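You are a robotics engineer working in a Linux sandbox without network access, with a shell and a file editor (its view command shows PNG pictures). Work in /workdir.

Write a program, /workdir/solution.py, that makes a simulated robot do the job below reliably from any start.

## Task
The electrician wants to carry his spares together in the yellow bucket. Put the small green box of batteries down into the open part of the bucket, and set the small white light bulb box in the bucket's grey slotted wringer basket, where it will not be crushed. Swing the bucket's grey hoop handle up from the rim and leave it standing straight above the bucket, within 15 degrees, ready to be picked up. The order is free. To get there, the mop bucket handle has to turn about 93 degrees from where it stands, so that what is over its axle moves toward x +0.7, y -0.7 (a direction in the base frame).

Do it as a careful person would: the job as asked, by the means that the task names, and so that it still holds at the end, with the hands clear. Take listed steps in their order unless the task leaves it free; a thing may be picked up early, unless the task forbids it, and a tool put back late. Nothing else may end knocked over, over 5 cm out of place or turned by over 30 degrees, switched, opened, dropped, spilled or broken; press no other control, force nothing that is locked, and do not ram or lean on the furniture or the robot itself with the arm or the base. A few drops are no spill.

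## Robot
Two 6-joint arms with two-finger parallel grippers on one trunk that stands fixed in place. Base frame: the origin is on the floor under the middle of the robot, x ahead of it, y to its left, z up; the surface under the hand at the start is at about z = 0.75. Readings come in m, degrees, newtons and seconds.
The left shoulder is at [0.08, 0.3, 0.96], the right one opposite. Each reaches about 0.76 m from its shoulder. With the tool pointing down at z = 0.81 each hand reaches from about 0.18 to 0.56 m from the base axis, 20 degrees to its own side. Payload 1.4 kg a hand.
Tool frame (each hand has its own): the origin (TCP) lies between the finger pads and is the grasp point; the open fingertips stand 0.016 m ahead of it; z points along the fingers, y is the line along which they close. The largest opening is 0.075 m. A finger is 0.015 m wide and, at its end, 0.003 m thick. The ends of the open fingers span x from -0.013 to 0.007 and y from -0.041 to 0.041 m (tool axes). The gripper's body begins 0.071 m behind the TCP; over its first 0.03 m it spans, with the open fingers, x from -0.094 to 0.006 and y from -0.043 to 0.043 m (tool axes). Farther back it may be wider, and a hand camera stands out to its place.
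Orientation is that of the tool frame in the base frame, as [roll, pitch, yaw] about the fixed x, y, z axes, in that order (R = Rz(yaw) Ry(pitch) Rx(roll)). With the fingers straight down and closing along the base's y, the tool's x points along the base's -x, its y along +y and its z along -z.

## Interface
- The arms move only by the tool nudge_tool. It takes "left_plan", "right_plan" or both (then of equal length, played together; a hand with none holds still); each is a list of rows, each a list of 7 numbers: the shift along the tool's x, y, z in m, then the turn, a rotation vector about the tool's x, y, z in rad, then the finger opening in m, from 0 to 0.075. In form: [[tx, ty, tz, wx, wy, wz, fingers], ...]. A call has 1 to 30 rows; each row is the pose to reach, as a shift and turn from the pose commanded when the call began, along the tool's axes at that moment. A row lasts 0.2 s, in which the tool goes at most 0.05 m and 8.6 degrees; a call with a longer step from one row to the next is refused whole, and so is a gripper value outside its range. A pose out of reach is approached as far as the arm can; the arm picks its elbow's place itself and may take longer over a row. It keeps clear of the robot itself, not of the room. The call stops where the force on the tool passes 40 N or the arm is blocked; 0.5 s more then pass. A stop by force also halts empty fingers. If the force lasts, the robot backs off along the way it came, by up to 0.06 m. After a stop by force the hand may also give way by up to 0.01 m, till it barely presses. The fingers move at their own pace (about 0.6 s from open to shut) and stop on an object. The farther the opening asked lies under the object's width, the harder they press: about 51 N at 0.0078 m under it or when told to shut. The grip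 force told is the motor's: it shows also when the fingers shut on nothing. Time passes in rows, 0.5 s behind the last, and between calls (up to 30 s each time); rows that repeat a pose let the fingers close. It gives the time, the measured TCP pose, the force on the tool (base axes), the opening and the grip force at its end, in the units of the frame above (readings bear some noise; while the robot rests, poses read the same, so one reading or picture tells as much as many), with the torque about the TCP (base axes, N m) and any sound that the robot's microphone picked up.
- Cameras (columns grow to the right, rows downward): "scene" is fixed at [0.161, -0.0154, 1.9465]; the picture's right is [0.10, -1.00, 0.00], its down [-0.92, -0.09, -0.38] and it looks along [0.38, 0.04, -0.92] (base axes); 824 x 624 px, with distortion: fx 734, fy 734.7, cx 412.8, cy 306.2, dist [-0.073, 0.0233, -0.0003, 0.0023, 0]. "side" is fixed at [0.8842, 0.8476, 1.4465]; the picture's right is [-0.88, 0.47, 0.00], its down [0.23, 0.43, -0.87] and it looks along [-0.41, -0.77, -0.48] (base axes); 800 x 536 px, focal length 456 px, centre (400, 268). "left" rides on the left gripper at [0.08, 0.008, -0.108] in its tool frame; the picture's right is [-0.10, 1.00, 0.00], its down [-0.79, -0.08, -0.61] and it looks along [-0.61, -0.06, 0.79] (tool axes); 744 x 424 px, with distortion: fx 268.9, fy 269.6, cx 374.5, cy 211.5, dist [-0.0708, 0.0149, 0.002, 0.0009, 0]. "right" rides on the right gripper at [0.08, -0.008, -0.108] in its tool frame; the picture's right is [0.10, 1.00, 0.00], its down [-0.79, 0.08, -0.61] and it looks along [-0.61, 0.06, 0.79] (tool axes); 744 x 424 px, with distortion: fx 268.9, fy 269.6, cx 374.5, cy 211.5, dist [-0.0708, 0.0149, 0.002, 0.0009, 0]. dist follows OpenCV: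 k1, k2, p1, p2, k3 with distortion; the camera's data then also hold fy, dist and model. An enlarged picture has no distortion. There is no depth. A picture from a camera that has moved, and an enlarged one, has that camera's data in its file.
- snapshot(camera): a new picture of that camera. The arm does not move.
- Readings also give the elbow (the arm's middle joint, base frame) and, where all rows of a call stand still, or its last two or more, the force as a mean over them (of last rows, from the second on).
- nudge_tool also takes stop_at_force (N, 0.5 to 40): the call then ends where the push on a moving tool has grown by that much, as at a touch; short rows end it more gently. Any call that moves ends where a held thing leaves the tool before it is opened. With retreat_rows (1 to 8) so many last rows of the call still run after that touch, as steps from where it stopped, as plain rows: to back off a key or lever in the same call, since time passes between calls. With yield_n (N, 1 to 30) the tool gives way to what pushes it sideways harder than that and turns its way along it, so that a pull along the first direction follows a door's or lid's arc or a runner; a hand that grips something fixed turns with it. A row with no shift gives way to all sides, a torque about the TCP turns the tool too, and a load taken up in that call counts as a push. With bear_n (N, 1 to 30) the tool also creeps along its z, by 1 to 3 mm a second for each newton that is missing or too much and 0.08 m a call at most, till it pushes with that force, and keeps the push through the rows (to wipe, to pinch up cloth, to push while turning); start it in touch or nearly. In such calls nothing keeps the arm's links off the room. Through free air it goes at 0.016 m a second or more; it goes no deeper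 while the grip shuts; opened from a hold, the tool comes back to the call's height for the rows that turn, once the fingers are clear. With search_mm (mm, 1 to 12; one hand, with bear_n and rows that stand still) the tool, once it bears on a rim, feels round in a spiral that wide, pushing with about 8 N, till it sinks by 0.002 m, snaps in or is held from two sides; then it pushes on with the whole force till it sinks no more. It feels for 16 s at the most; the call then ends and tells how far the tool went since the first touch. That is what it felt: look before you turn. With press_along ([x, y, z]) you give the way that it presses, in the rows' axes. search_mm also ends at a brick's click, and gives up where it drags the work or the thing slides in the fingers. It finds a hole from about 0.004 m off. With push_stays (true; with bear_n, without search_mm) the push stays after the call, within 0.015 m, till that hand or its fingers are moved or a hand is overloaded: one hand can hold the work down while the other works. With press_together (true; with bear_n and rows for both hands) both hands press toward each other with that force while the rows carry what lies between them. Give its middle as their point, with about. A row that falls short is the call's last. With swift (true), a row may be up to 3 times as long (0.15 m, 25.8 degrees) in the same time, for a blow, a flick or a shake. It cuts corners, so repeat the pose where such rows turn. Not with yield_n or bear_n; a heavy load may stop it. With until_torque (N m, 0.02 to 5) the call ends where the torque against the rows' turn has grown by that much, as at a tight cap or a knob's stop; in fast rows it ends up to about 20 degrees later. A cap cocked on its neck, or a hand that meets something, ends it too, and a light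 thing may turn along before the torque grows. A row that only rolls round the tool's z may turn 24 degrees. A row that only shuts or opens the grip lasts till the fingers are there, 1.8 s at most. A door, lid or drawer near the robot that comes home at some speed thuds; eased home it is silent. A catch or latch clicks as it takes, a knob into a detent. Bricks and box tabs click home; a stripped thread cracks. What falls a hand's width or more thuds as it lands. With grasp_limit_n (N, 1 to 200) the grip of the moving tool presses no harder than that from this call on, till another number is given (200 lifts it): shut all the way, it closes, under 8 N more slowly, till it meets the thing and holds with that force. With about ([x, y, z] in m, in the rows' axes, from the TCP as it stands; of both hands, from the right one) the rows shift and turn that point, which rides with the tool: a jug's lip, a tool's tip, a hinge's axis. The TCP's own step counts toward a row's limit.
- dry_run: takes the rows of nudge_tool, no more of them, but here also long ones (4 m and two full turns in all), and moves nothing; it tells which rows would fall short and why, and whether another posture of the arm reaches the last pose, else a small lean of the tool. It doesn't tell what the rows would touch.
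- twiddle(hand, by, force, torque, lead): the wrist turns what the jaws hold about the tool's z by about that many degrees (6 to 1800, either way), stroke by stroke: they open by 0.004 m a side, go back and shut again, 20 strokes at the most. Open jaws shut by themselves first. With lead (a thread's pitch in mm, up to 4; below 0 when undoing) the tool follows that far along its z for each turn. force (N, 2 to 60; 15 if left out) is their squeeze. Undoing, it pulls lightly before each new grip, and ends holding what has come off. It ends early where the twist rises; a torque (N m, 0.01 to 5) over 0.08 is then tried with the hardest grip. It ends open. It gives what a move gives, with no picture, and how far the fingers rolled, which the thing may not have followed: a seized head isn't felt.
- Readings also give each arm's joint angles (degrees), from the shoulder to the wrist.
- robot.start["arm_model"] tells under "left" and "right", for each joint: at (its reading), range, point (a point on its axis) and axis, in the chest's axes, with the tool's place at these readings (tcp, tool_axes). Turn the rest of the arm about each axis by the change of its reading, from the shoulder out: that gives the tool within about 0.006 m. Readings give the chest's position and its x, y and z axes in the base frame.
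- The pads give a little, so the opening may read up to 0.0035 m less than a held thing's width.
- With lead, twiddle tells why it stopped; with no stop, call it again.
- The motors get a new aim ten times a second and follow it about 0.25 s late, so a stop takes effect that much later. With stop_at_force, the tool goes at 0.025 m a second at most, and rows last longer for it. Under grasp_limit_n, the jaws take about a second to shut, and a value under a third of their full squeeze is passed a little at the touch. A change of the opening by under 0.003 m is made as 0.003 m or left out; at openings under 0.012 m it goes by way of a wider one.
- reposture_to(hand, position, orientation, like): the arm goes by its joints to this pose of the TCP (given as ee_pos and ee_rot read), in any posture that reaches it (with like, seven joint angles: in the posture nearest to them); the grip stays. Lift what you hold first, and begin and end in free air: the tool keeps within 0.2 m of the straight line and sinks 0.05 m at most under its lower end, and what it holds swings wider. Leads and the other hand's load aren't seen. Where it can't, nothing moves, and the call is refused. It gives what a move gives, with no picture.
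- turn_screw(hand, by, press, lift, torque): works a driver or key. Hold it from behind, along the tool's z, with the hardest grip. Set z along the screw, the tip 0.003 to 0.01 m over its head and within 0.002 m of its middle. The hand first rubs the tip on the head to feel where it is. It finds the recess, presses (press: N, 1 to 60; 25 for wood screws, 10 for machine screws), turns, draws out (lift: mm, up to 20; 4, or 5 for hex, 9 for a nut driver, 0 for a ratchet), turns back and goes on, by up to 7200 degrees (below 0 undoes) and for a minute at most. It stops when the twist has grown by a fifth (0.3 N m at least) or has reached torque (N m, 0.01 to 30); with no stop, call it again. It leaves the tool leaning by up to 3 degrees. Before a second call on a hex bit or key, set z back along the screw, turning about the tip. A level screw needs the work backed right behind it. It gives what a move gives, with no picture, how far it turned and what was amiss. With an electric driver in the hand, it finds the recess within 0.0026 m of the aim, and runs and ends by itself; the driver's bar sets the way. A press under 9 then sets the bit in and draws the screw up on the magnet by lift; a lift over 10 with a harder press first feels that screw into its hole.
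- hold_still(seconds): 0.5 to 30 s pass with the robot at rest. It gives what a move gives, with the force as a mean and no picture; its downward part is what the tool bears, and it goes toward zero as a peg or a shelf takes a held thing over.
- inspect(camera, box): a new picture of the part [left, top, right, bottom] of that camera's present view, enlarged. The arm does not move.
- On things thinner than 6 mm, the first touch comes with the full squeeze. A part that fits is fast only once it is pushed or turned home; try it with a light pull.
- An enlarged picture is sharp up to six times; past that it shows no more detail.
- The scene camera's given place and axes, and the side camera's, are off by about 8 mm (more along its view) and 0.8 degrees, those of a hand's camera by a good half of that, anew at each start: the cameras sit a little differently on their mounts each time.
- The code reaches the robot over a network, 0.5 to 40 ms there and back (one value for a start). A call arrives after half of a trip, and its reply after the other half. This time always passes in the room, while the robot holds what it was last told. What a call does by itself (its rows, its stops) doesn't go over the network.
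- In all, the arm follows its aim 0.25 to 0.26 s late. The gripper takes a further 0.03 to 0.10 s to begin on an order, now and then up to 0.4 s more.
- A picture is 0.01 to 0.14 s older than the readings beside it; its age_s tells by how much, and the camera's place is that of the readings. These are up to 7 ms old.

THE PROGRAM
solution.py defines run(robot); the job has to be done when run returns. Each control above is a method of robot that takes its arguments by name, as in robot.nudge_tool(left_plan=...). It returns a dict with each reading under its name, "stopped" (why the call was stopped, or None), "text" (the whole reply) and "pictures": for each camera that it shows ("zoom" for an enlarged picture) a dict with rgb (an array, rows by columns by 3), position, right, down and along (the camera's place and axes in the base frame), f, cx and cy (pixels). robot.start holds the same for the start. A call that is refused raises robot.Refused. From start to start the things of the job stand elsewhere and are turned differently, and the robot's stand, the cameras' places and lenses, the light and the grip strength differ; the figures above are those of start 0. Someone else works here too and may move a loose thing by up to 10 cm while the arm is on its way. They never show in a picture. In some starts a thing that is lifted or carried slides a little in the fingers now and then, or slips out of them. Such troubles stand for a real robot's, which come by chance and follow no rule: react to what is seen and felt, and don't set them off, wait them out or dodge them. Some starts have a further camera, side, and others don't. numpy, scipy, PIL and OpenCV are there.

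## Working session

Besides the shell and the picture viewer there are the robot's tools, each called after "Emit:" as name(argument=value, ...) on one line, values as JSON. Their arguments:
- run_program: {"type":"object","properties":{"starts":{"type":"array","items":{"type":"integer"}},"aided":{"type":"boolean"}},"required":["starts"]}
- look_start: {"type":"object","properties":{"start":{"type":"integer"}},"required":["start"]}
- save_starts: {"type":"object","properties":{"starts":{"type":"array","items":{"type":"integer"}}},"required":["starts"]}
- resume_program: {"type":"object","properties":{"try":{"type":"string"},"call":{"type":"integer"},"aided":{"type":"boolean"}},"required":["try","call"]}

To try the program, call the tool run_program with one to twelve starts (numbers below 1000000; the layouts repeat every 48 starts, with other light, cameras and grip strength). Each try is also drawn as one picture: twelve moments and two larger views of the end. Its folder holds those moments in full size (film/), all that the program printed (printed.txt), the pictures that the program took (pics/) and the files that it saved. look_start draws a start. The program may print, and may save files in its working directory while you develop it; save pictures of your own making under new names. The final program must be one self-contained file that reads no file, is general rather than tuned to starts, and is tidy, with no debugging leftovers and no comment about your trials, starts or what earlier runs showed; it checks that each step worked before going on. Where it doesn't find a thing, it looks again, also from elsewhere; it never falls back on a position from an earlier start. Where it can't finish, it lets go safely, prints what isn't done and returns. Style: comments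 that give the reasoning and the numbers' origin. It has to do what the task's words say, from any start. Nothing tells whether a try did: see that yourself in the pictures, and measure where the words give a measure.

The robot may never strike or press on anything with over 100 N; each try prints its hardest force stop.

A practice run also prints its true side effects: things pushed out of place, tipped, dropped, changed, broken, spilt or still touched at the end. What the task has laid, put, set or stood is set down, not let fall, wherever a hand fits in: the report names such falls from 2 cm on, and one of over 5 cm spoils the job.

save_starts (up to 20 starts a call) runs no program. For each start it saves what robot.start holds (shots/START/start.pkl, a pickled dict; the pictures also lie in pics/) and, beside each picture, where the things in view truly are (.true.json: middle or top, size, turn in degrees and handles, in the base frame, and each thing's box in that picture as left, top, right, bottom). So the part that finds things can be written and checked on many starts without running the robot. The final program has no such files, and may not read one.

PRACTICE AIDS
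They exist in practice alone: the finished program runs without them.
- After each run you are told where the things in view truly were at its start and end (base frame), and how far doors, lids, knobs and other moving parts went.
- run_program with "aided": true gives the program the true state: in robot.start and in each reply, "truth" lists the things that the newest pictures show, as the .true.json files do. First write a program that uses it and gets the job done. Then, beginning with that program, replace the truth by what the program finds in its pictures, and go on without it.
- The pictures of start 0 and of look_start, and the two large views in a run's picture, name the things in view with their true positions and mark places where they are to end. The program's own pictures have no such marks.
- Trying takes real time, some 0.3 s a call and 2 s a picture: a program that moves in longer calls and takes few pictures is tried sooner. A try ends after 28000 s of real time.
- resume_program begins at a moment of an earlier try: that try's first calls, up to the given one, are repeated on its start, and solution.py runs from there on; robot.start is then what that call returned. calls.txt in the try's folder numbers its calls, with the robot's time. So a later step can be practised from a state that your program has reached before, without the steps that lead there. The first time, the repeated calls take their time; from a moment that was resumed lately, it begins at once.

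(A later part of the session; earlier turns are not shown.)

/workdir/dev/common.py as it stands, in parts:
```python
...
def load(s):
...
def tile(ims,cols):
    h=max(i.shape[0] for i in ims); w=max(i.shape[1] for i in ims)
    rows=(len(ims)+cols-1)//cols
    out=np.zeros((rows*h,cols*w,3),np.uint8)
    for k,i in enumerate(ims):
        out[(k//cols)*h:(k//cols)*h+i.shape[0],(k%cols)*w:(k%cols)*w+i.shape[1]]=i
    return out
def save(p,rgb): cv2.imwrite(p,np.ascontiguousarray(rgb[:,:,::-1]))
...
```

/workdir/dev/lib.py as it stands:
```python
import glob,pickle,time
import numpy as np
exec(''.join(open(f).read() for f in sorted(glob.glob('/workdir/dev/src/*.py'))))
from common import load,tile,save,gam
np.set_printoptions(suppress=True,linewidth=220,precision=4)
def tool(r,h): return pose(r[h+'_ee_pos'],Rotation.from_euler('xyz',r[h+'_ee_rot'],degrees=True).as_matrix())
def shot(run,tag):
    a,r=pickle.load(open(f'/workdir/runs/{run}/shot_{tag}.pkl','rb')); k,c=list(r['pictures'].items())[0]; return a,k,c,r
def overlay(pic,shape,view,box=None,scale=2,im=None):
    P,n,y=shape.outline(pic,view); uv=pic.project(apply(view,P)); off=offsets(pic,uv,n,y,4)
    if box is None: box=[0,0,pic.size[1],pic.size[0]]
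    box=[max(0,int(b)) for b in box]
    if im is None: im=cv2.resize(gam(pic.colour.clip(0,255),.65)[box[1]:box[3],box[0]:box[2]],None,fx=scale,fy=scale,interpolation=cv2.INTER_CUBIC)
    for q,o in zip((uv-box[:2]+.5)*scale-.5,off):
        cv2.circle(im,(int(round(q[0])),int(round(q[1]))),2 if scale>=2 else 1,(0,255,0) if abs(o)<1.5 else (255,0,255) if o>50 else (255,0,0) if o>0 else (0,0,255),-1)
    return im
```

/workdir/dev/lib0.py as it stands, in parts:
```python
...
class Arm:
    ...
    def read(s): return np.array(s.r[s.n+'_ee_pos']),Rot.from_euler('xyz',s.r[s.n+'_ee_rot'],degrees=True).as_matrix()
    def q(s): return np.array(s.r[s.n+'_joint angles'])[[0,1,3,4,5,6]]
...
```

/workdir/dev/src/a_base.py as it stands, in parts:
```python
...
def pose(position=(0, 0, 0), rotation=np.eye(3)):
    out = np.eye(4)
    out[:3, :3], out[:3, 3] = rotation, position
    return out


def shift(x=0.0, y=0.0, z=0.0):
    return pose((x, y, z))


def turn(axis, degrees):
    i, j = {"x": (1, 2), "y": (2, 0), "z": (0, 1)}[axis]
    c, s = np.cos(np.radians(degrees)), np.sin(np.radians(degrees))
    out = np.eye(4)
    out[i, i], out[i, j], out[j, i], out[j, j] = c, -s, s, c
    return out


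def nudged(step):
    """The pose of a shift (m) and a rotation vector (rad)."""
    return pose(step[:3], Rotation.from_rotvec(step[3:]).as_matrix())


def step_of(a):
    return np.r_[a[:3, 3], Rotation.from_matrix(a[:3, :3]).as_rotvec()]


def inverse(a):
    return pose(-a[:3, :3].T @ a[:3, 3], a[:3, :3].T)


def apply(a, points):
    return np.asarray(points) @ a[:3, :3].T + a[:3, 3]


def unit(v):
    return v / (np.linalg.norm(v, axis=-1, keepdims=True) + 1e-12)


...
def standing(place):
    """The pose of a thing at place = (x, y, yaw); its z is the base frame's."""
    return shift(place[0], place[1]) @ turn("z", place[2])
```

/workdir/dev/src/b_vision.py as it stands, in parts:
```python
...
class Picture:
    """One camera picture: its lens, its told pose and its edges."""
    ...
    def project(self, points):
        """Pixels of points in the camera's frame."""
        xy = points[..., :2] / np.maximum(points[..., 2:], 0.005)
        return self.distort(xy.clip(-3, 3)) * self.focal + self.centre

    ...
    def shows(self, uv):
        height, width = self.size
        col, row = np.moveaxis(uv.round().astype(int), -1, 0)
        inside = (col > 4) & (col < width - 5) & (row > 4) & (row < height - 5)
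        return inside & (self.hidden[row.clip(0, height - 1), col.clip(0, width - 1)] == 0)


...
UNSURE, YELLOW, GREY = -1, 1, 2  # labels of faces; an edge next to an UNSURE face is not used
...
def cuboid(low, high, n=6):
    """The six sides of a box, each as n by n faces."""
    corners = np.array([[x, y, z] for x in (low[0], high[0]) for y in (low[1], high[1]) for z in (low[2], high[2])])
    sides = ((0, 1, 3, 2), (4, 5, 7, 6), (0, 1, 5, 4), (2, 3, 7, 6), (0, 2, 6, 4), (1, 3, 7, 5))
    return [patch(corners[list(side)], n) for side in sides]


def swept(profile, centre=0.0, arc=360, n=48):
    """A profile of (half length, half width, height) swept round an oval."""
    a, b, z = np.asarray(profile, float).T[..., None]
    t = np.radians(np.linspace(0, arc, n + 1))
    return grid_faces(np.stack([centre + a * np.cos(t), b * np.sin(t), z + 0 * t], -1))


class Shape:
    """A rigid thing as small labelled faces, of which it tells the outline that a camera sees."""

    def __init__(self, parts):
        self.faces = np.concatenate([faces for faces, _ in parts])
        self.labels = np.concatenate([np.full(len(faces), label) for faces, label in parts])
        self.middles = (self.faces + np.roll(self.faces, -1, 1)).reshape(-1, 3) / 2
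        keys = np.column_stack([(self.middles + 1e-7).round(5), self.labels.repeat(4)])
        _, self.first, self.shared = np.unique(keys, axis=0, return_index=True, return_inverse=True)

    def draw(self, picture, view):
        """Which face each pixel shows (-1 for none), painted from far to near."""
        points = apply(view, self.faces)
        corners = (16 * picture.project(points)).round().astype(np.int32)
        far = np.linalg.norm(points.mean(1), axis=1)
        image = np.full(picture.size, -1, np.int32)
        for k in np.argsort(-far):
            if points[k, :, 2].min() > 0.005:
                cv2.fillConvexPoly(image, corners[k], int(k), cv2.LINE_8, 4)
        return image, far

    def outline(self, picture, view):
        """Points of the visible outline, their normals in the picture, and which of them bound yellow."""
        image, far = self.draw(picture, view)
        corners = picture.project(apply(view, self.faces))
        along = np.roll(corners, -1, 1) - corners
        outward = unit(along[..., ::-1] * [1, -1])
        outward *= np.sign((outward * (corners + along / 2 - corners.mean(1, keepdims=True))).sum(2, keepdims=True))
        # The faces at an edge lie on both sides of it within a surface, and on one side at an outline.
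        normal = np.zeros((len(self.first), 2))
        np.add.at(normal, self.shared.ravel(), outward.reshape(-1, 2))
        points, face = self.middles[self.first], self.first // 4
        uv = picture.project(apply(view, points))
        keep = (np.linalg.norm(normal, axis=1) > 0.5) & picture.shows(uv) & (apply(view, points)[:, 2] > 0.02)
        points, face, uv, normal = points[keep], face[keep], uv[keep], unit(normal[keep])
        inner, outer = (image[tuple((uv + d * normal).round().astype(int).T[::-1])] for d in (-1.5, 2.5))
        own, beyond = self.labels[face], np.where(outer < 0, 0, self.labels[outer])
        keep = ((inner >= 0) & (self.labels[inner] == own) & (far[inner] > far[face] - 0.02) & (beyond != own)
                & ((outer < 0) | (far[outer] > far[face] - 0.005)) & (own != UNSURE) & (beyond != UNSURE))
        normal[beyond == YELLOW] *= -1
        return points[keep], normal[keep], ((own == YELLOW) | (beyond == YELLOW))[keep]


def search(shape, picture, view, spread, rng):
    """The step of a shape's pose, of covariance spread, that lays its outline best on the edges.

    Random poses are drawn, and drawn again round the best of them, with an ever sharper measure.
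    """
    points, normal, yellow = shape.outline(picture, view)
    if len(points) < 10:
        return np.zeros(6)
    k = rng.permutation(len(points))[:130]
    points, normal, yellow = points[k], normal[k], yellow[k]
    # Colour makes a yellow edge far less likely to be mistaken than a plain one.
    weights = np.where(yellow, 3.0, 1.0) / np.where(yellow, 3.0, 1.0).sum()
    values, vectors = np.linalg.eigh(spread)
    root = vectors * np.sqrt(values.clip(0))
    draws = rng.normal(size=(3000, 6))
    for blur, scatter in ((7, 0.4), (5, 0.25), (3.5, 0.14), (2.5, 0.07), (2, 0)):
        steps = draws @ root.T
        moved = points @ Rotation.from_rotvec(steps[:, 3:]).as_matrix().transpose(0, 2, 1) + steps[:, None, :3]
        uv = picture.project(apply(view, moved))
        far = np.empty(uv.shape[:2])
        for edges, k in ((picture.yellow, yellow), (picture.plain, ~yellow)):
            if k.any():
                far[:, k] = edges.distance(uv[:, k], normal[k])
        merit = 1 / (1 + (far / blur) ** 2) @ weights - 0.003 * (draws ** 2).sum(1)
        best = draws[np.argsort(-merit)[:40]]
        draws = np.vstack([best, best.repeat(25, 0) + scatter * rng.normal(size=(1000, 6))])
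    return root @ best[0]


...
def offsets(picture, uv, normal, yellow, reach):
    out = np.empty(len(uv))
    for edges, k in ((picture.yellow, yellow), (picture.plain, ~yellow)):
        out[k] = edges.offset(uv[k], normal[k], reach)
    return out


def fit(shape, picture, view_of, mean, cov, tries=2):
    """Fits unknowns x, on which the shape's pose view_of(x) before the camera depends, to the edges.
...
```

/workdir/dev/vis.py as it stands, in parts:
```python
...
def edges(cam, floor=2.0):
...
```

View /workdir/dev/a.png

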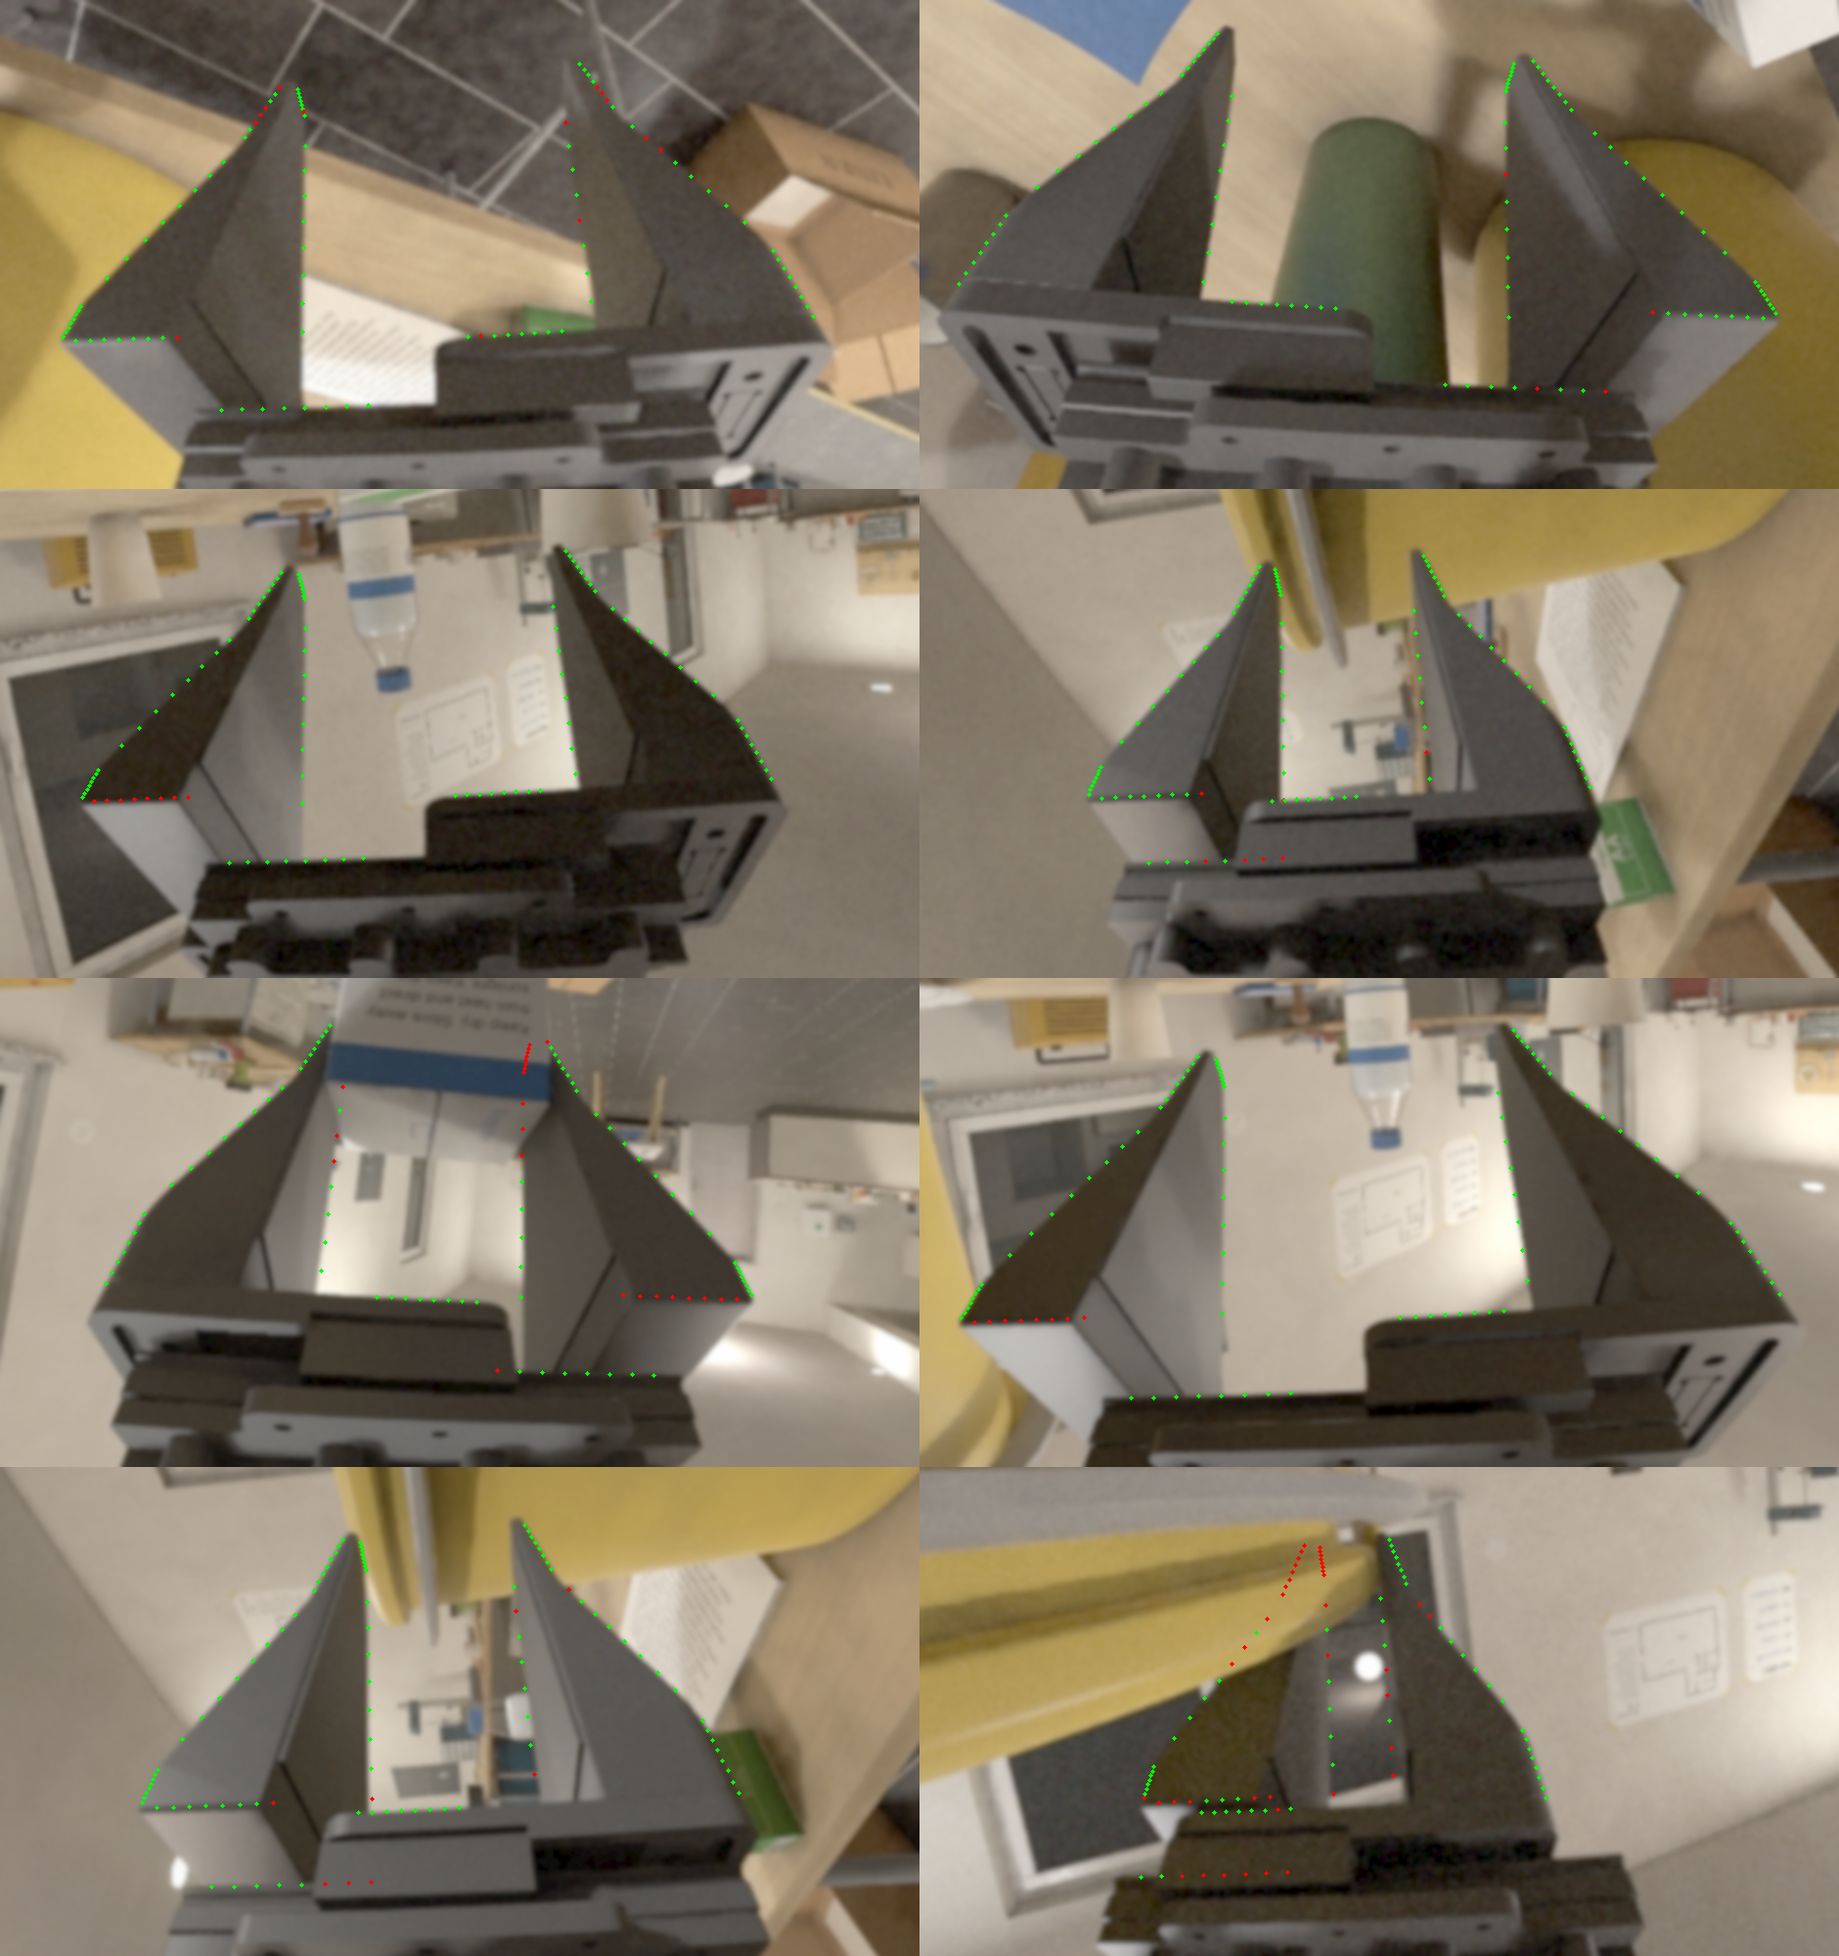

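```bash
cd /workdir/dev && cat > src/c_models.py <<'E'

class Fingers:
    """The outline of the open fingers as their own camera sees it: a target to calibrate that camera."""
    # Chains of corners, measured from many hand pictures: (x, distance outside the pad, z) in the
    # tool frame. The first chains belong to the finger away from the camera's side, the others to the near one.
    FAR = ([(.0058, .003, .016), (.0062, .0075, -.0121), (.0066, .0246, -.054), (.0067, .0246, -.0618)],
           [(.004, 0, .016), (-.0076, 0, .015), (-.0454, 0, -.0397)],
           [(.0006, -.0017, -.0711), (-.0009, -.0326, -.0703)])
    NEAR = ([(.0051, .0031, .016), (.006, .0073, -.0114), (.0053, .0237, -.0491), (.0039, .0249, -.0651)],
            [(-.0078, 0, .0158), (-.0411, 0, -.0378)],
            [(.0069, -.032, -.064), (.0069, -.013, -.0641)])

    def __init__(self, side):
        chains = [(np.array(chain) + [0, OPEN / 2, 0]) * [1, sign * side, 1]
                  for sign, group in ((-1, self.FAR), (1, self.NEAR)) for chain in group]
        start, along = np.vstack([c[:-1] for c in chains]), np.vstack([np.diff(c, axis=0) for c in chains])
        self.along = along.repeat(8, 0)
        self.points = start.repeat(8, 0) + self.along * np.tile(np.linspace(0.12, 0.88, 8), len(start))[:, None]

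    def outline(self, picture, view):
        here, ahead = (picture.project(apply(view, self.points + d * self.along)) for d in (0, 0.01))
        return self.points, unit(ahead - here)[:, ::-1] * [1, -1], np.zeros(len(here), bool)


OPEN = 0.075
def mount(sg):
    al=unit(np.array([-.6092,-.06*sg,.7908])); r=unit(np.array([-.098*sg,.995,0])); r=unit(r-al*(r@al))
    return pose((.08,.008*sg,-.108),np.stack([r,np.cross(al,r),al],1))
def forward(q,sg):
    return (shift(.06,.3*sg,.96)@turn('z',-sg*q[0])@shift(x=.02)@turn('y',q[1])@shift(z=.264)@turn('y',q[2])@shift(-.06,0,.245)@turn('y',q[3])@shift(z=.0739)
        @turn('x',-sg*(q[4]-90))@turn('z',-sg*q[5])@shift(.044,0,.1665))
S=dict(la=.1841,lb=.135,lw=.0039,lz=1.0129,lh=.0051,a0=.1564,b0=.1147,a1=.1738,b1=.131,cu=-.0651,r0=.0617,r1=.1043,cz=.908,ra=.1115,rb=.1115,rz=1.04,rh=.0042,
       ha=.1947,hb=.1427,hw=.0083,hh=.0036,hz=.996,cv=.1358,cw=.0246,ct=1.0384,cb=1.0154,ce=.1941,e=.0,e0=.0)
def section(a,b,z,w,h,c=.0015):
    """A ring's profile: a rectangle of half sizes w and h with cut corners."""
    return [(a+i,b+i,z+j) for i,j in ((w,c-h),(w,h-c),(w-c,h),(c-w,h),(-w,h-c),(-w,c-h),(c-w,-h),(w-c,-h),(w,c-h))]
def bucket_parts(ang=93,S=S):
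    wall=swept(np.vstack([[(0,0,.75)],np.linspace((S['a0'],S['b0'],.75),(S['a1']+.04*(S['a1']-S['a0']),S['b1']+.04*(S['b1']-S['b0']),1.01),12)]))
    lip=swept(section(S['la'],S['lb'],S['lz'],S['lw'],S['lh']),n=72)
    cone=swept(np.vstack([[(0,0,S['cz'])],np.linspace((S['r0'],S['r0']-S['e0'],S['cz']),(S['r1'],S['r1']-S['e'],1.035),7)]),S['cu'],n=40)
    rim=swept(section(S['ra']-.004,S['rb']-.004,S['rz'],.004,S['rh']),S['cu'])
    clips=sum((cuboid(lo,hi,3) for lo,hi in (((S['cu']-S['cw'],.108,S['cb']),(S['cu']+S['cw'],S['cv'],S['ct'])),((S['cu']-S['cw'],-S['cv'],S['cb']),(S['cu']+S['cw'],-.108,S['ct'])),((-S['ce'],-S['cw'],S['cb']),(-.174,S['cw'],S['ct'])))),[])
    hoop=apply(shift(z=S['hz'])@turn('x',90-ang),swept(section(S['ha'],S['hb'],0,S['hw'],S['hh']),arc=180,n=40))
    return [(wall,YELLOW),(lip,YELLOW),(cone,GREY),(rim,GREY),(np.concatenate(clips),GREY),(hoop,GREY+1)]
def hide_hand(pic,M,w,box=None):
    for s in (-1,1):
        P=np.array([(.009,-.002,.019),(.009,.006,.019),(.009,.028,-.05),(.009,.028,-.075),(-.012,-.002,.019),(-.09,-.002,-.06),(.009,-.002,-.075)])
        uv=pic.project(apply(inverse(M),(P+[0,w/2,0])*[1,s,1])); cv2.fillConvexPoly(pic.hidden,cv2.convexHull(uv.astype(np.int32)),1)
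    uv=pic.project(apply(inverse(M),[(.009,-.06,-.06),(.009,.06,-.06),(.02,.06,-.11),(.02,-.06,-.11)])); cv2.fillConvexPoly(pic.hidden,uv.astype(np.int32),1)
MS=np.diag([.003,.003,.006,.005,.005,.005])**2
def calibrate(pic,sg):
    s,x,C=fit(Fingers(sg),pic,lambda x:inverse(mount(sg)@nudged(x)),np.zeros(6),MS); return s,mount(sg)@nudged(x),x
E
cat > t8.py <<'E'
from lib import *
V,E,ids=pickle.load(open('hand.pkl','rb')); D=[];sh=[]
for s in range(0,48,2):
    for h,sg in(('left',1),('right',-1)):
        share,M,x=calibrate(Picture(load(s)[0]['pictures'][h]),sg); D.append(x-E[ids[s,h]]); sh.append(share)
print(np.sort(sh).round(2),np.std(D,0),np.abs(D).max(0))
sh=Shape(bucket_parts()); ims=[]; out=[]
for s in (22,18):
    st,tr=load(s); B=standing([*tr['mop bucket']['centre'][:2],45]); M=mount(1)@nudged(E[ids[s,'left']])
    for t in ('v0','v1','v2','v3','v4','hoop0','hoop1'):
        a,k,c,_=shot(f'011_start{s}',t); pic=Picture(c); hide_hand(pic,M,a['left_grip_width']); T=tool(a,'left'); t0=time.time()
        share,x,C=fit(sh,pic,lambda x:inverse(T@nudged(x)@M)@B,np.zeros(6),np.diag([.012]*3+[.05]*3)**2)
        print(s,t,'%.2f'%share,'tool',(x[:3]*1e3).round(1),np.degrees(x[3:]).round(1),'base',(T[:3,:3]@x[:3]*1e3).round(1),np.degrees(T[:3,:3]@x[3:]).round(1),'sd',(np.sqrt(np.diag(C))*[1e3,1e3,1e3,57,57,57]).round(1),'%.1fs'%(time.time()-t0))
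        ims.append(overlay(pic,sh,inverse(T@nudged(x)@M)@B,[150,0,600,260],1.3)); out.append((s,t,x))
pickle.dump(out,open('t8.pkl','wb'))
save('a.png',tile(ims,3))
E
python3 t8.py
```

```text
[0.8  0.84 0.85 0.85 0.86 0.88 0.88 0.88 0.88 0.89 0.89 0.9  0.9  0.9  0.9  0.91 0.92 0.92 0.92 0.92 0.93 0.93 0.94 0.94 0.94 0.94 0.94 0.94 0.95 0.95 0.95 0.95 0.95 0.95 0.95 0.97 0.97 0.97 0.97 0.97 0.98 0.98 0.98
 0.98 0.98 0.98 0.98 1.  ] [0.0002 0.0001 0.     0.0009 0.0015 0.001 ] [0.0009 0.0004 0.0002 0.0045 0.007  0.003 ]
22 v0 0.72 tool [7.7 0.9 3.3] [-1.9  2.   2.9] base [-2.3  2.9 -7.6] [ 3.9 -0.3 -0.9] sd [0.8 1.7 0.6 0.3 0.2 0.2] 0.5s
22 v1 0.83 tool [5.4 6.1 4.5] [-2.8  0.3  3.3] base [-2.6  2.4 -8.7] [ 4.1 -0.2 -1.4] sd [1.  0.8 0.6 0.2 0.2 0.2] 0.5s
22 v2 0.86 tool [2.4 6.3 3.6] [-2.5  0.5  1.8] base [-1.6  2.1 -7.1] [ 2.9  0.3 -1. ] sd [0.9 1.  0.8 0.2 0.2 0.2] 0.4s
22 v3 0.79 tool [-0.1  7.8  7.2] [-2.5 -1.6  2.4] base [ -1.7  -1.4 -10.4] [ 3.7  0.  -1.1] sd [0.6 1.2 0.9 0.3 0.2 0.2] 0.4s
22 v4 0.79 tool [6.6 4.8 3.8] [-2.2  1.2  4. ] base [-0.2  5.4 -7.2] [ 4.5 -0.4 -1.4] sd [0.8 1.  0.6 0.2 0.2 0.2] 0.5s
22 hoop0 0.72 tool [-7.6 19.3 -5.9] [-0.9  1.5  2.9] base [ -0.   10.  -19.1] [ 2.8 -1.2 -1.6] sd [1.6 0.6 1.3 0.2 0.4 0.2] 0.4s
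22 hoop1 0.78 tool [ 3.2 15.2  3.7] [-2.1 -2.2  2.3] base [  0.4  -4.6 -15.3] [3.2 0.1 2.1] sd [0.3 0.2 0.5 0.2 0.2 0.1] 0.3s
18 v0 0.75 tool [ 4.4  2.4 -0.3] [-0.8  1.1 -1. ] base [-1.7  3.7 -3. ] [0.4 1.1 1.2] sd [0.9 1.1 0.6 0.2 0.2 0.2] 0.5s
18 v1 0.89 tool [4.  1.8 0.4] [-1.5  0.3 -0.7] base [-3.  -0.2 -3.2] [0.7 1.1 1.1] sd [0.9 0.9 0.7 0.2 0.2 0.2] 0.5s
18 v2 0.89 tool [1.4 2.3 0.5] [-1.5  0.2 -1.7] base [-1.3  0.8 -2.3] [0.3 1.6 1.5] sd [1.2 1.  0.9 0.2 0.3 0.2] 0.4s
18 v3 0.81 tool [-1.   3.2  2.3] [-1.3 -0.6 -1.3] base [-0.5  0.5 -4. ] [0.5 1.6 1.1] sd [0.7 1.1 0.9 0.3 0.2 0.2] 0.4s
18 v4 0.81 tool [4.4 2.5 1.1] [-1.3  0.7 -0.3] base [-1.5  2.9 -4. ] [0.8 0.5 1.2] sd [0.6 1.2 0.5 0.2 0.2 0.2] 0.4s
18 hoop0 0.87 tool [ -0.1   8.  -11. ] [ 0.1  0.3 -1.6] base [-8.5  7.3 -7.6] [-1.3  0.9 -0.2] sd [2.9 0.4 1.1 0.2 0.7 0.2] 0.4s
18 hoop1 0.71 tool [-5.8  6.3 -5.7] [-0.4  2.9 -0.3] base [-0.6  8.2 -6.2] [-0.   0.6 -2.8] sd [0.5 0.2 0.6 0.2 0.4 0.2] 0.3s
```

View /workdir/dev/a.png

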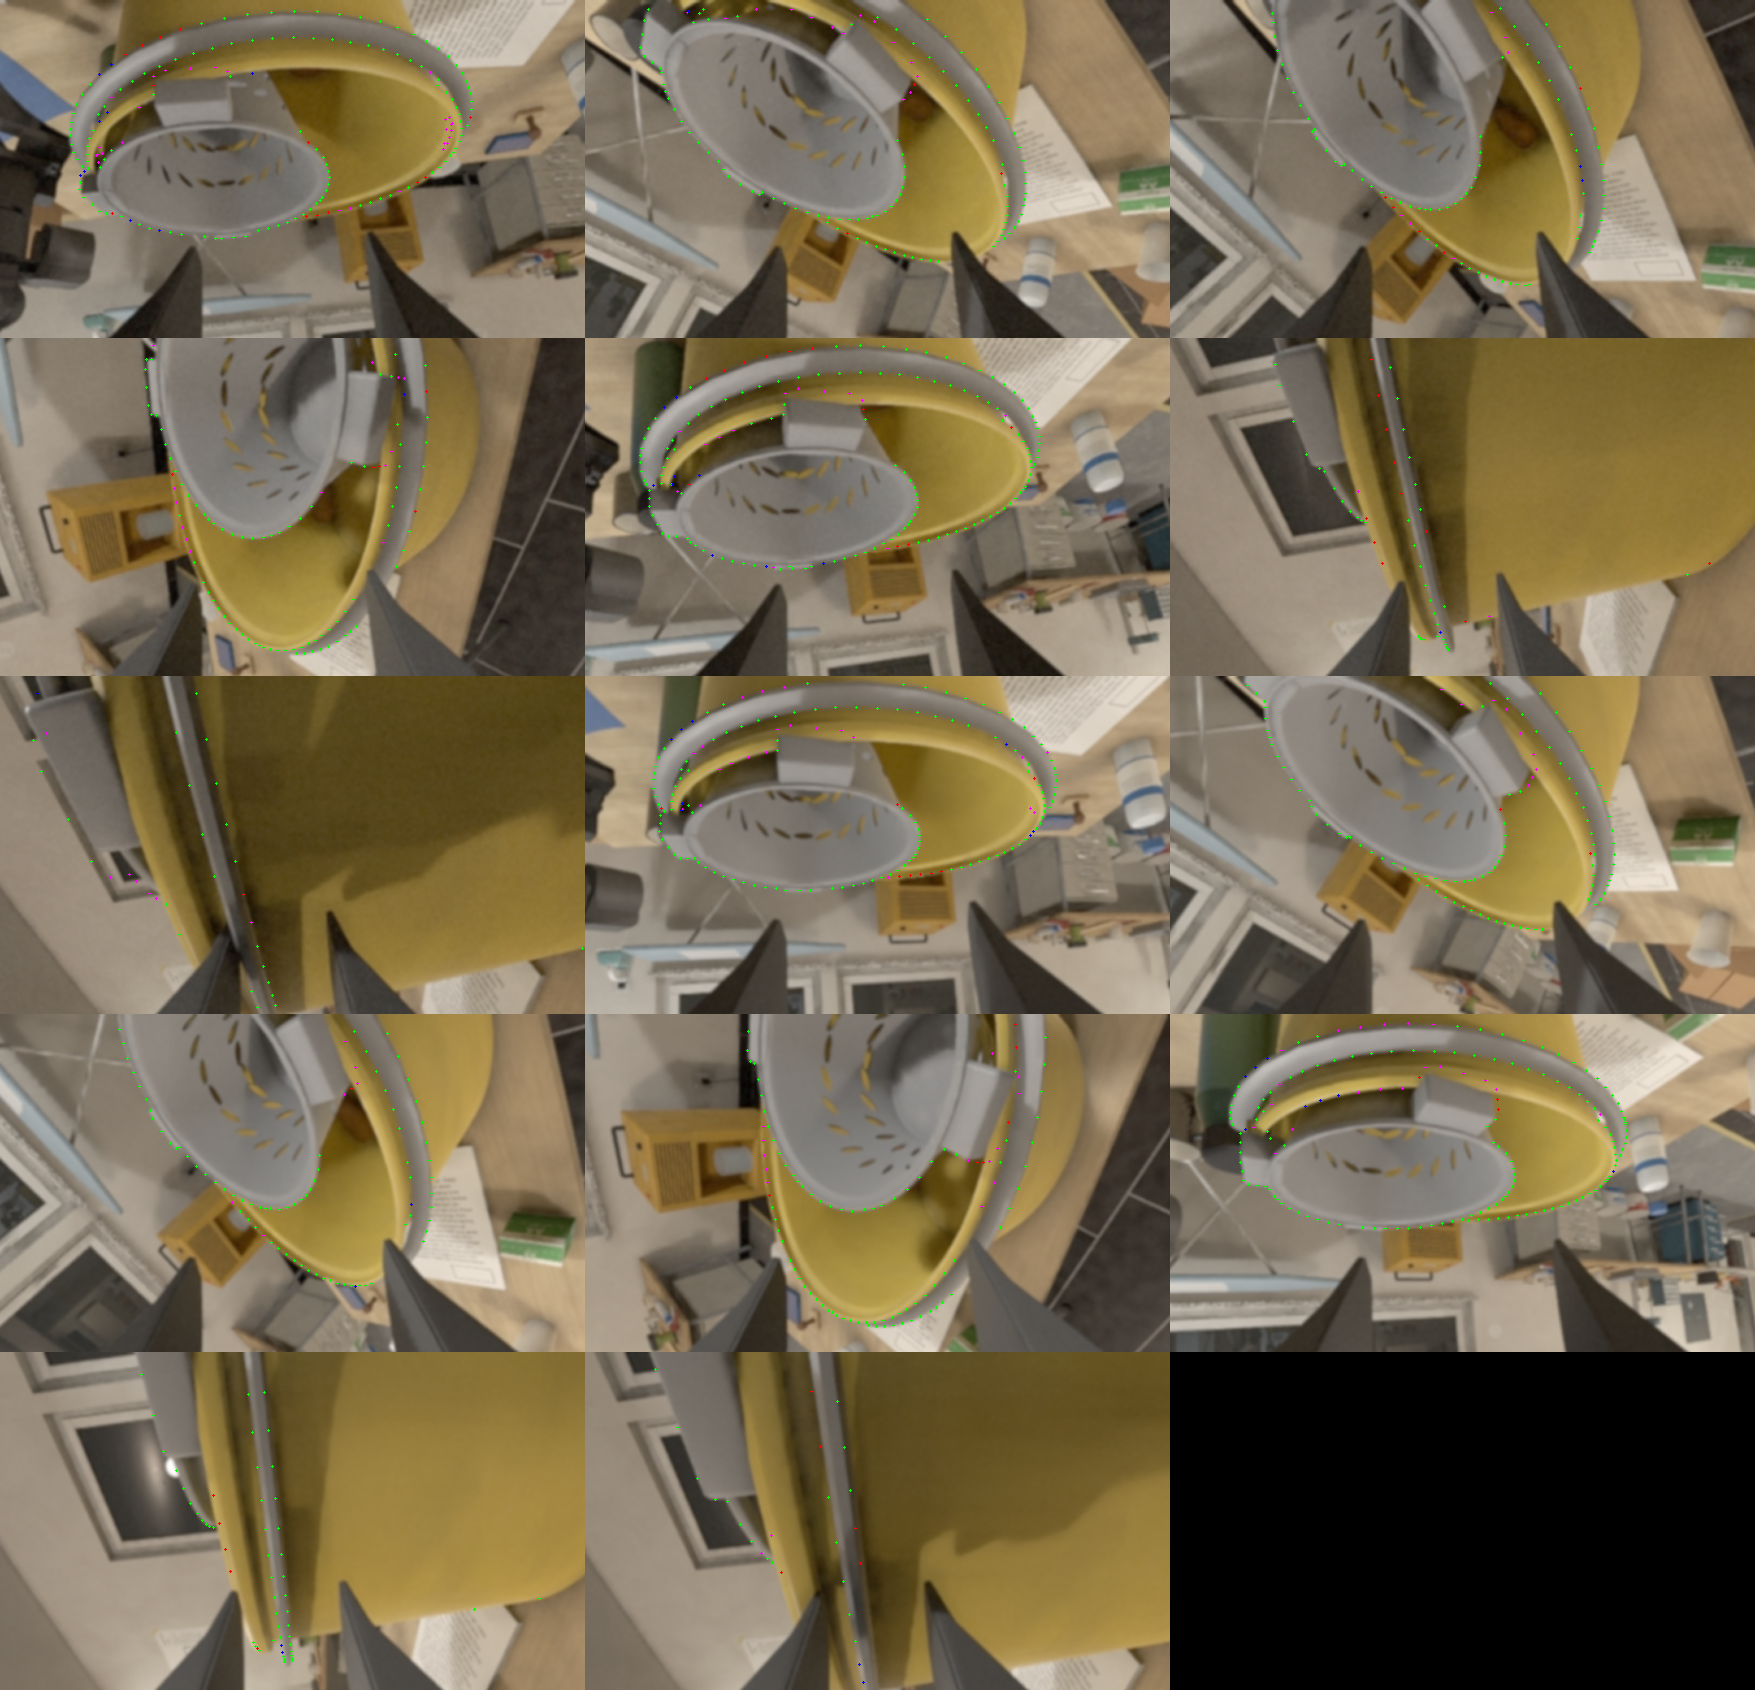

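```bash
cd /workdir/dev && python3 - <<'E'
s=open('src/b_vision.py').read()
a=s.index("class Shape:"); b=s.index("def search(")
s=s[:a]+'''class Shape:
    """A rigid thing as small labelled faces, of which it tells the outline that a camera sees."""

    def __init__(self, parts):
        self.faces = np.concatenate([faces for faces, _ in parts])
        self.labels = np.concatenate([np.full(len(faces), label) for faces, label in parts])
        start, end = self.faces.reshape(-1, 3), np.roll(self.faces, -1, 1).reshape(-1, 3)
        keys = np.column_stack([((start + end) / 2 + 1e-7).round(5), self.labels.repeat(4)])
        _, self.first, self.shared = np.unique(keys, axis=0, return_index=True, return_inverse=True)
        self.start, self.end = start[self.first], end[self.first]

    def draw(self, picture, view):
        """Which face each pixel shows (-1 for none), painted from far to near, and how far each face is."""
        points = apply(view, self.faces)
        corners = (16 * picture.project(points)).round().astype(np.int32)
        far = np.linalg.norm(points.mean(1), axis=1)
        image = np.full(picture.size, -1, np.int32)
        order = np.argsort(-far)
        for k in order[points[order, :, 2].min(1) > 0.005]:
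            cv2.fillConvexPoly(image, corners[k], int(k), cv2.LINE_8, 4)
        return image, far

    def outline(self, picture, view):
        """Points of the visible outline, their normals in the picture, and which of them bound yellow."""
        image, far = self.draw(picture, view)
        corners = picture.project(apply(view, self.faces))
        along = np.roll(corners, -1, 1) - corners
        outward = unit(along[..., ::-1] * [1, -1])
        outward *= np.sign((outward * (corners + along / 2 - corners.mean(1, keepdims=True))).sum(2, keepdims=True))
        # The faces at an edge lie on both sides of it within a surface, and on one side at an outline.
        normal = np.zeros((len(self.first), 2))
        np.add.at(normal, self.shared.ravel(), outward.reshape(-1, 2))
        length = np.linalg.norm(along, axis=2).ravel()[self.first].clip(0, 150)
        length *= (np.linalg.norm(normal, axis=1) > 0.5) & (apply(view, self.start)[:, 2] > 0.02)
        # One point every 4 pixels along those edges.
        at = np.interp(np.arange(2, length.sum() - 1, 4), np.r_[0, length.cumsum()], np.arange(len(length) + 1))
        edge = at.astype(int)
        points = self.start[edge] + (self.end - self.start)[edge] * (at % 1)[:, None]
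        uv = picture.project(apply(view, points))
        keep = picture.shows(uv)
        points, uv, face, normal = points[keep], uv[keep], self.first[edge[keep]] // 4, unit(normal[edge[keep]])
        inner, outer = (image[tuple((uv + d * normal).round().astype(int).T[::-1])] for d in (-1.5, 2.5))
        own, beyond = self.labels[face], np.where(outer < 0, 0, self.labels[outer])
        keep = ((inner >= 0) & (self.labels[inner] == own) & (far[inner] > far[face] - 0.06) & (beyond != own)
                & ((outer < 0) | (far[outer] > far[face] - 0.005)) & (own != UNSURE) & (beyond != UNSURE))
        normal[beyond == YELLOW] *= -1
        self.at=at[picture.shows(picture.project(apply(view,self.start[edge] + (self.end - self.start)[edge] * (at % 1)[:, None])))][keep] #DEV
        return points[keep], normal[keep], ((own == YELLOW) | (beyond == YELLOW))[keep]


'''+s[b:]
open('src/b_vision.py','w').write(s)
s=open('src/c_models.py').read()
s=s.replace("np.vstack([[(0,0,.75)],np.linspace((S['a0']","np.vstack([np.linspace((0,0,.75),(S['a0'],S['b0'],.75),4)[:-1],np.linspace((S['a0']")
open('src/c_models.py','w').write(s)
E
cat > shape2.py <<'E'
from lib import *
V,E,ids=pickle.load(open('hand.pkl','rb')); views=[]; sh=Shape(bucket_parts())
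def add(pic,view,sig,tag):
    share,x,C=fit(sh,pic,lambda x:nudged(x)@view,np.zeros(6),np.diag(sig)**2); views.append([pic,view,x,np.array(sig),tag]); return share
for s in (22,18):
    st,tr=load(s); B=standing([*tr['mop bucket']['centre'][:2],45])
    for t in ('v0','v1','v2','v3','v4','hoop0','hoop1','bat0','bulb3'):
        a,k,c,_=shot(f'011_start{s}',t); pic=Picture(c); M=mount(1 if k=='left' else -1)@nudged(E[ids[s,k]]); hide_hand(pic,M,a[k+'_grip_width'])
        if t=='bulb3': pic.hidden[30:,325:445]=1
        print(s,t,add(pic,inverse(tool(a,k)@M)@B,[.012]*3+[.05]*3,(s,t,k,a,M,B)))
for s in range(0,48,3):
    st,tr=load(s); B=standing([*tr['mop bucket']['centre'][:2],45])
    for k in ('scene','side'):
        if k in st['pictures']: pic=Picture(st['pictures'][k]); print(s,k,'%.2f'%add(pic,inverse(pic.pose)@B,[.005,.005,.01,.008,.008,.008],None),end='; ')
print()
keys=[k for k in S if k not in('hz',)]; S0=dict(S)
for it in range(7):
    sh=Shape(bucket_parts()); F=[]
    for k in keys:
        f=np.concatenate([p for p,_ in bucket_parts(93,{**S,k:S[k]+1e-5})]); F.append((f.reshape(-1,3)[sh.first],np.roll(f,-1,1).reshape(-1,3)[sh.first]))
    n=len(keys); H=np.zeros((n+6*len(views),)*2); g=np.zeros(len(H)); shs=[]; reach=(5,5,4,4,3,3,3)[it]
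    for i,(pic,v0,x,sig,tag) in enumerate(views):
        view=nudged(x)@v0; P,nm,y=sh.outline(pic,view); e=sh.at.astype(int); fr=(sh.at%1)[:,None]; uv=pic.project(apply(view,P)); off=offsets(pic,uv,nm,y,reach); shs.append((np.abs(off)<1.5).mean())
        J=[((pic.project(apply(view,a[e]+(b-a)[e]*fr))-uv)*nm).sum(1)/1e-5 for a,b in F]+[((pic.project(apply(nudged(x+1e-5*d)@v0,P))-uv)*nm).sum(1)/1e-5 for d in np.eye(6)]
        J=np.array(J).T; w=60/len(off)/(reach/4)**2/(1+(2.5*off/reach)**2)**2*(off<99); k=np.r_[np.arange(n),n+6*i+np.arange(6)]
        H[np.ix_(k,k)]+=J.T@(J*w[:,None]); g[k]+=J.T@(w*off)
    pr=np.r_[[.003]*n,np.concatenate([v[3] for v in views])]**-2; H+=np.diag(pr); g-=pr*np.r_[[S[k]-S0[k] for k in keys],np.concatenate([v[2] for v in views])]
    d=np.linalg.solve(H,g)
    for k,dd in zip(keys,d): S[k]+=dd
    for i,v in enumerate(views): v[2]=v[2]+d[n+6*i:n+6*i+6]
    print(np.mean(shs[:18]).round(3),np.mean(shs[18:]).round(3))
print({k:round(float(v),4) for k,v in S.items()}); print(dict(zip(keys,(np.sqrt(np.diag(np.linalg.inv(H)))[:n]*1e3).round(1).tolist())))
X=np.array([v[2] for v in views[18:]]); print('fixed cams',X.mean(0),X.std(0))
out=[]
for pic,v0,x,sig,tag in views[:18]:
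    s,t,k,a,M,B=tag; T=B@inverse(nudged(x)@v0)@inverse(M); e=step_of(inverse(tool(a,k))@T); R=T[:3,:3]
    print(s,t,'base',(R@e[:3]*1e3).round(1),np.degrees(R@e[3:]).round(1),'tool',(e[:3]*1e3).round(1),np.degrees(e[3:]).round(1),a[k+'_joint angles']); out.append((s,t,k,a,T))
pickle.dump(out,open('t8.pkl','wb'))
sh=Shape(bucket_parts()); save('a.png',tile([overlay(views[i][0],sh,nudged(views[i][2])@views[i][1],[150,0,600,260],2) for i in (0,3,5,6,10,13,14,15)],2))
E
time timeout 550 python3 shape2.py
```

```text
22 v0 0.7227488151658767
22 v1 0.7886435331230284
22 v2 0.8759398496240601
22 v3 0.7954545454545454
22 v4 0.6818181818181818
22 hoop0 0.823943661971831
22 hoop1 0.842443729903537
22 bat0 0.8536585365853658
22 bulb3 0.7412587412587412
18 v0 0.7275132275132276
18 v1 0.8438661710037175
18 v2 0.8811475409836066
18 v3 0.7898089171974523
18 v4 0.71712158808933
18 hoop0 0.7978723404255319
18 hoop1 0.79
18 bat0 0.9134615384615384
18 bulb3 0.7530864197530864
0 scene 0.84; 0 side 0.93; 3 scene 0.87; 3 side 0.88; 6 scene 0.89; 6 side 0.68; 9 scene 0.83; 9 side 0.89; 12 scene 0.78; 12 side 0.88; 15 scene 0.76; 15 side 0.85; 18 scene 0.82; 18 side 0.92; 21 scene 0.85; 21 side 0.67; 24 scene 0.86; 24 side 0.93; 27 scene 0.86; 27 side 0.91; 30 scene 0.79; 30 side 0.88; 33 scene 0.80; 33 side 0.91; 36 scene 0.86; 36 side 0.93; 39 scene 0.80; 39 side 0.92; 42 scene 0.86; 42 side 0.84; 45 scene 0.86; 45 side 0.62; 
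0.805 0.844
0.811 0.85
0.808 0.848
0.812 0.851
0.802 0.849
0.805 0.854
0.801 0.857
{'la': 0.1853, 'lb': 0.1358, 'lw': 0.0033, 'lz': 1.0122, 'lh': 0.0058, 'a0': 0.1573, 'b0': 0.1153, 'a1': 0.1739, 'b1': 0.1326, 'cu': -0.0649, 'r0': 0.0632, 'r1': 0.1046, 'cz': 0.9073, 'ra': 0.1119, 'rb': 0.1119, 'rz': 1.0393, 'rh': 0.0028, 'ha': 0.1959, 'hb': 0.1437, 'hw': 0.008, 'hh': 0.0035, 'hz': 0.996, 'cv': 0.1317, 'cw': 0.0242, 'ct': 1.0383, 'cb': 1.0173, 'ce': 0.1932, 'e': 0.0003, 'e0': -0.0014}
{'la': 0.3, 'lb': 0.2, 'lw': 0.2, 'lz': 0.2, 'lh': 0.2, 'a0': 0.5, 'b0': 0.3, 'a1': 0.3, 'b1': 0.4, 'cu': 0.1, 'r0': 1.2, 'r1': 0.7, 'cz': 2.7, 'ra': 0.2, 'rb': 0.2, 'rz': 0.2, 'rh': 0.2, 'ha': 0.3, 'hb': 0.2, 'hw': 0.1, 'hh': 0.0, 'cv': 0.3, 'cw': 0.1, 'ct': 0.2, 'cb': 0.3, 'ce': 0.3, 'e': 1.1, 'e0': 1.6}
fixed cams [-0.0011 -0.001   0.0037 -0.0002 -0.0007 -0.    ] [0.0028 0.0025 0.0088 0.0056 0.0073 0.0033]
22 v0 base [-1.3  4.6 -7. ] [ 4.  -0.1 -1.2] tool [7.5 2.4 3.1] [-1.6  2.3  3.1] [36.0, 21.2, 0.0, 35.7, 81.5, 89.7, -0.3]
22 v1 base [-1.9  3.2 -9.4] [ 4.1  0.1 -1.3] tool [5.3 6.7 5.5] [-2.9  0.5  3.1] [35.1, 21.9, 0.0, 37.2, 81.3, 89.9, 44.9]
22 v2 base [-1.7  2.5 -7.5] [ 3.2  0.4 -1.1] tool [2.6 6.5 3.9] [-2.8  0.5  1.9] [21.5, 24.5, 0.0, 36.5, 81.4, 70.4, 44.9]
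22 v3 base [-2.3  1.  -9.1] [ 3.4  0.2 -1.4] tool [-0.8  8.   5.1] [-2.6 -1.2  2.4] [19.7, 6.3, 0.0, 74.4, 57.4, 68.1, 84.4]
22 v4 base [-2.2  8.5 -6. ] [ 4.  -0.6 -1.5] tool [8.4 6.3 1.2] [-1.8  0.9  3.8] [49.7, 22.1, 0.0, 36.1, 82.1, 109.8, 20.4]
22 hoop0 base [  4.9  -0.6 -15. ] [2.9 0.4 1.7] tool [-2.  14.8  5.2] [-2.2 -1.8  1.9] [17.4, 6.4, 0.0, 160.4, -74.9, 67.3, 89.3]
22 hoop1 base [  6.1  -3.6 -14.6] [3.5 1.  2.5] tool [-0.4 14.1  8.1] [-3.  -2.5  2. ] [21.8, 16.4, 0.0, 147.8, -72.7, 71.2, 89.4]
22 bat0 base [-4.4  1.2 -3.8] [ 2.9  1.8 -1. ] tool [ 5.9  1.1 -0.2] [-1.3  1.7  2.8] [-2.1, 32.6, 0.0, 88.5, 13.6, 89.9, 0.0]
22 bulb3 base [-9.3 -1.8  9.9] [-0.9 -3.3  0.2] tool [ -1.2   4.7 -12.8] [ 2.1 -1.7 -2.1] [16.5, -21.9, 0.0, 83.2, 80.7, 71.9, -22.3]
18 v0 base [-1.8  3.6 -2.8] [0.6 1.3 1.3] tool [ 4.3  2.4 -0.3] [-0.9  1.4 -0.9] [28.3, 25.1, 0.0, 35.2, 73.7, 89.7, -0.1]
18 v1 base [-3.   0.8 -4.8] [0.8 0.8 0.9] tool [4.4 3.4 1.4] [-1.5  0.2 -0.4] [27.5, 26.6, 0.0, 35.4, 73.4, 90.0, 44.5]
18 v2 base [-2.1  0.1 -3.5] [0.5 1.4 1.6] tool [2.8 2.8 1.3] [-1.6 -0.1 -1.5] [14.7, 28.6, 0.0, 34.9, 73.4, 70.5, 44.6]
18 v3 base [-1.   0.4 -3.3] [0.8 1.6 0.9] tool [-0.5  3.   1.7] [-1.6 -0.8 -1.1] [13.8, 24.9, 0.0, 50.4, 62.8, 68.5, 84.6]
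18 v4 base [-2.1  3.  -4.7] [0.9 0.5 1.2] tool [5.2 2.5 1.4] [-1.4  0.7 -0.2] [41.0, 26.2, 0.0, 36.8, 73.5, 109.8, 20.3]
18 hoop0 base [ 0.8  3.1 -6.5] [-1.   1.3  1. ] tool [-3.1  6.5 -1.1] [-0.3 -0.9 -1.7] [6.3, 21.9, 0.0, 137.4, -67.0, 56.2, 88.9]
18 hoop1 base [12.3 -1.  -5. ] [0.7 3.4 1.2] tool [-7.2  4.  10.5] [-3.  -1.2 -1.8] [11.1, 29.7, 0.0, 124.6, -62.6, 60.4, 89.0]
18 bat0 base [-1.8 -0.2  1.3] [1.1 1.8 1.6] tool [ 0.4 -0.1 -2.1] [-1.9  1.9 -0.3] [0.8, 40.8, 0.0, 75.5, 18.8, 90.2, -0.1]
18 bulb3 base [-2.2 -6.6 -3.5] [-2.2  0.1  2.9] tool [ 7.2 -2.6 -0.9] [-0.6  1.6 -3.2] [18.1, 3.3, 0.0, 60.7, 81.4, 73.7, -22.1]
real	0m38.822s
user	0m36.169s
sys	0m2.977s
```

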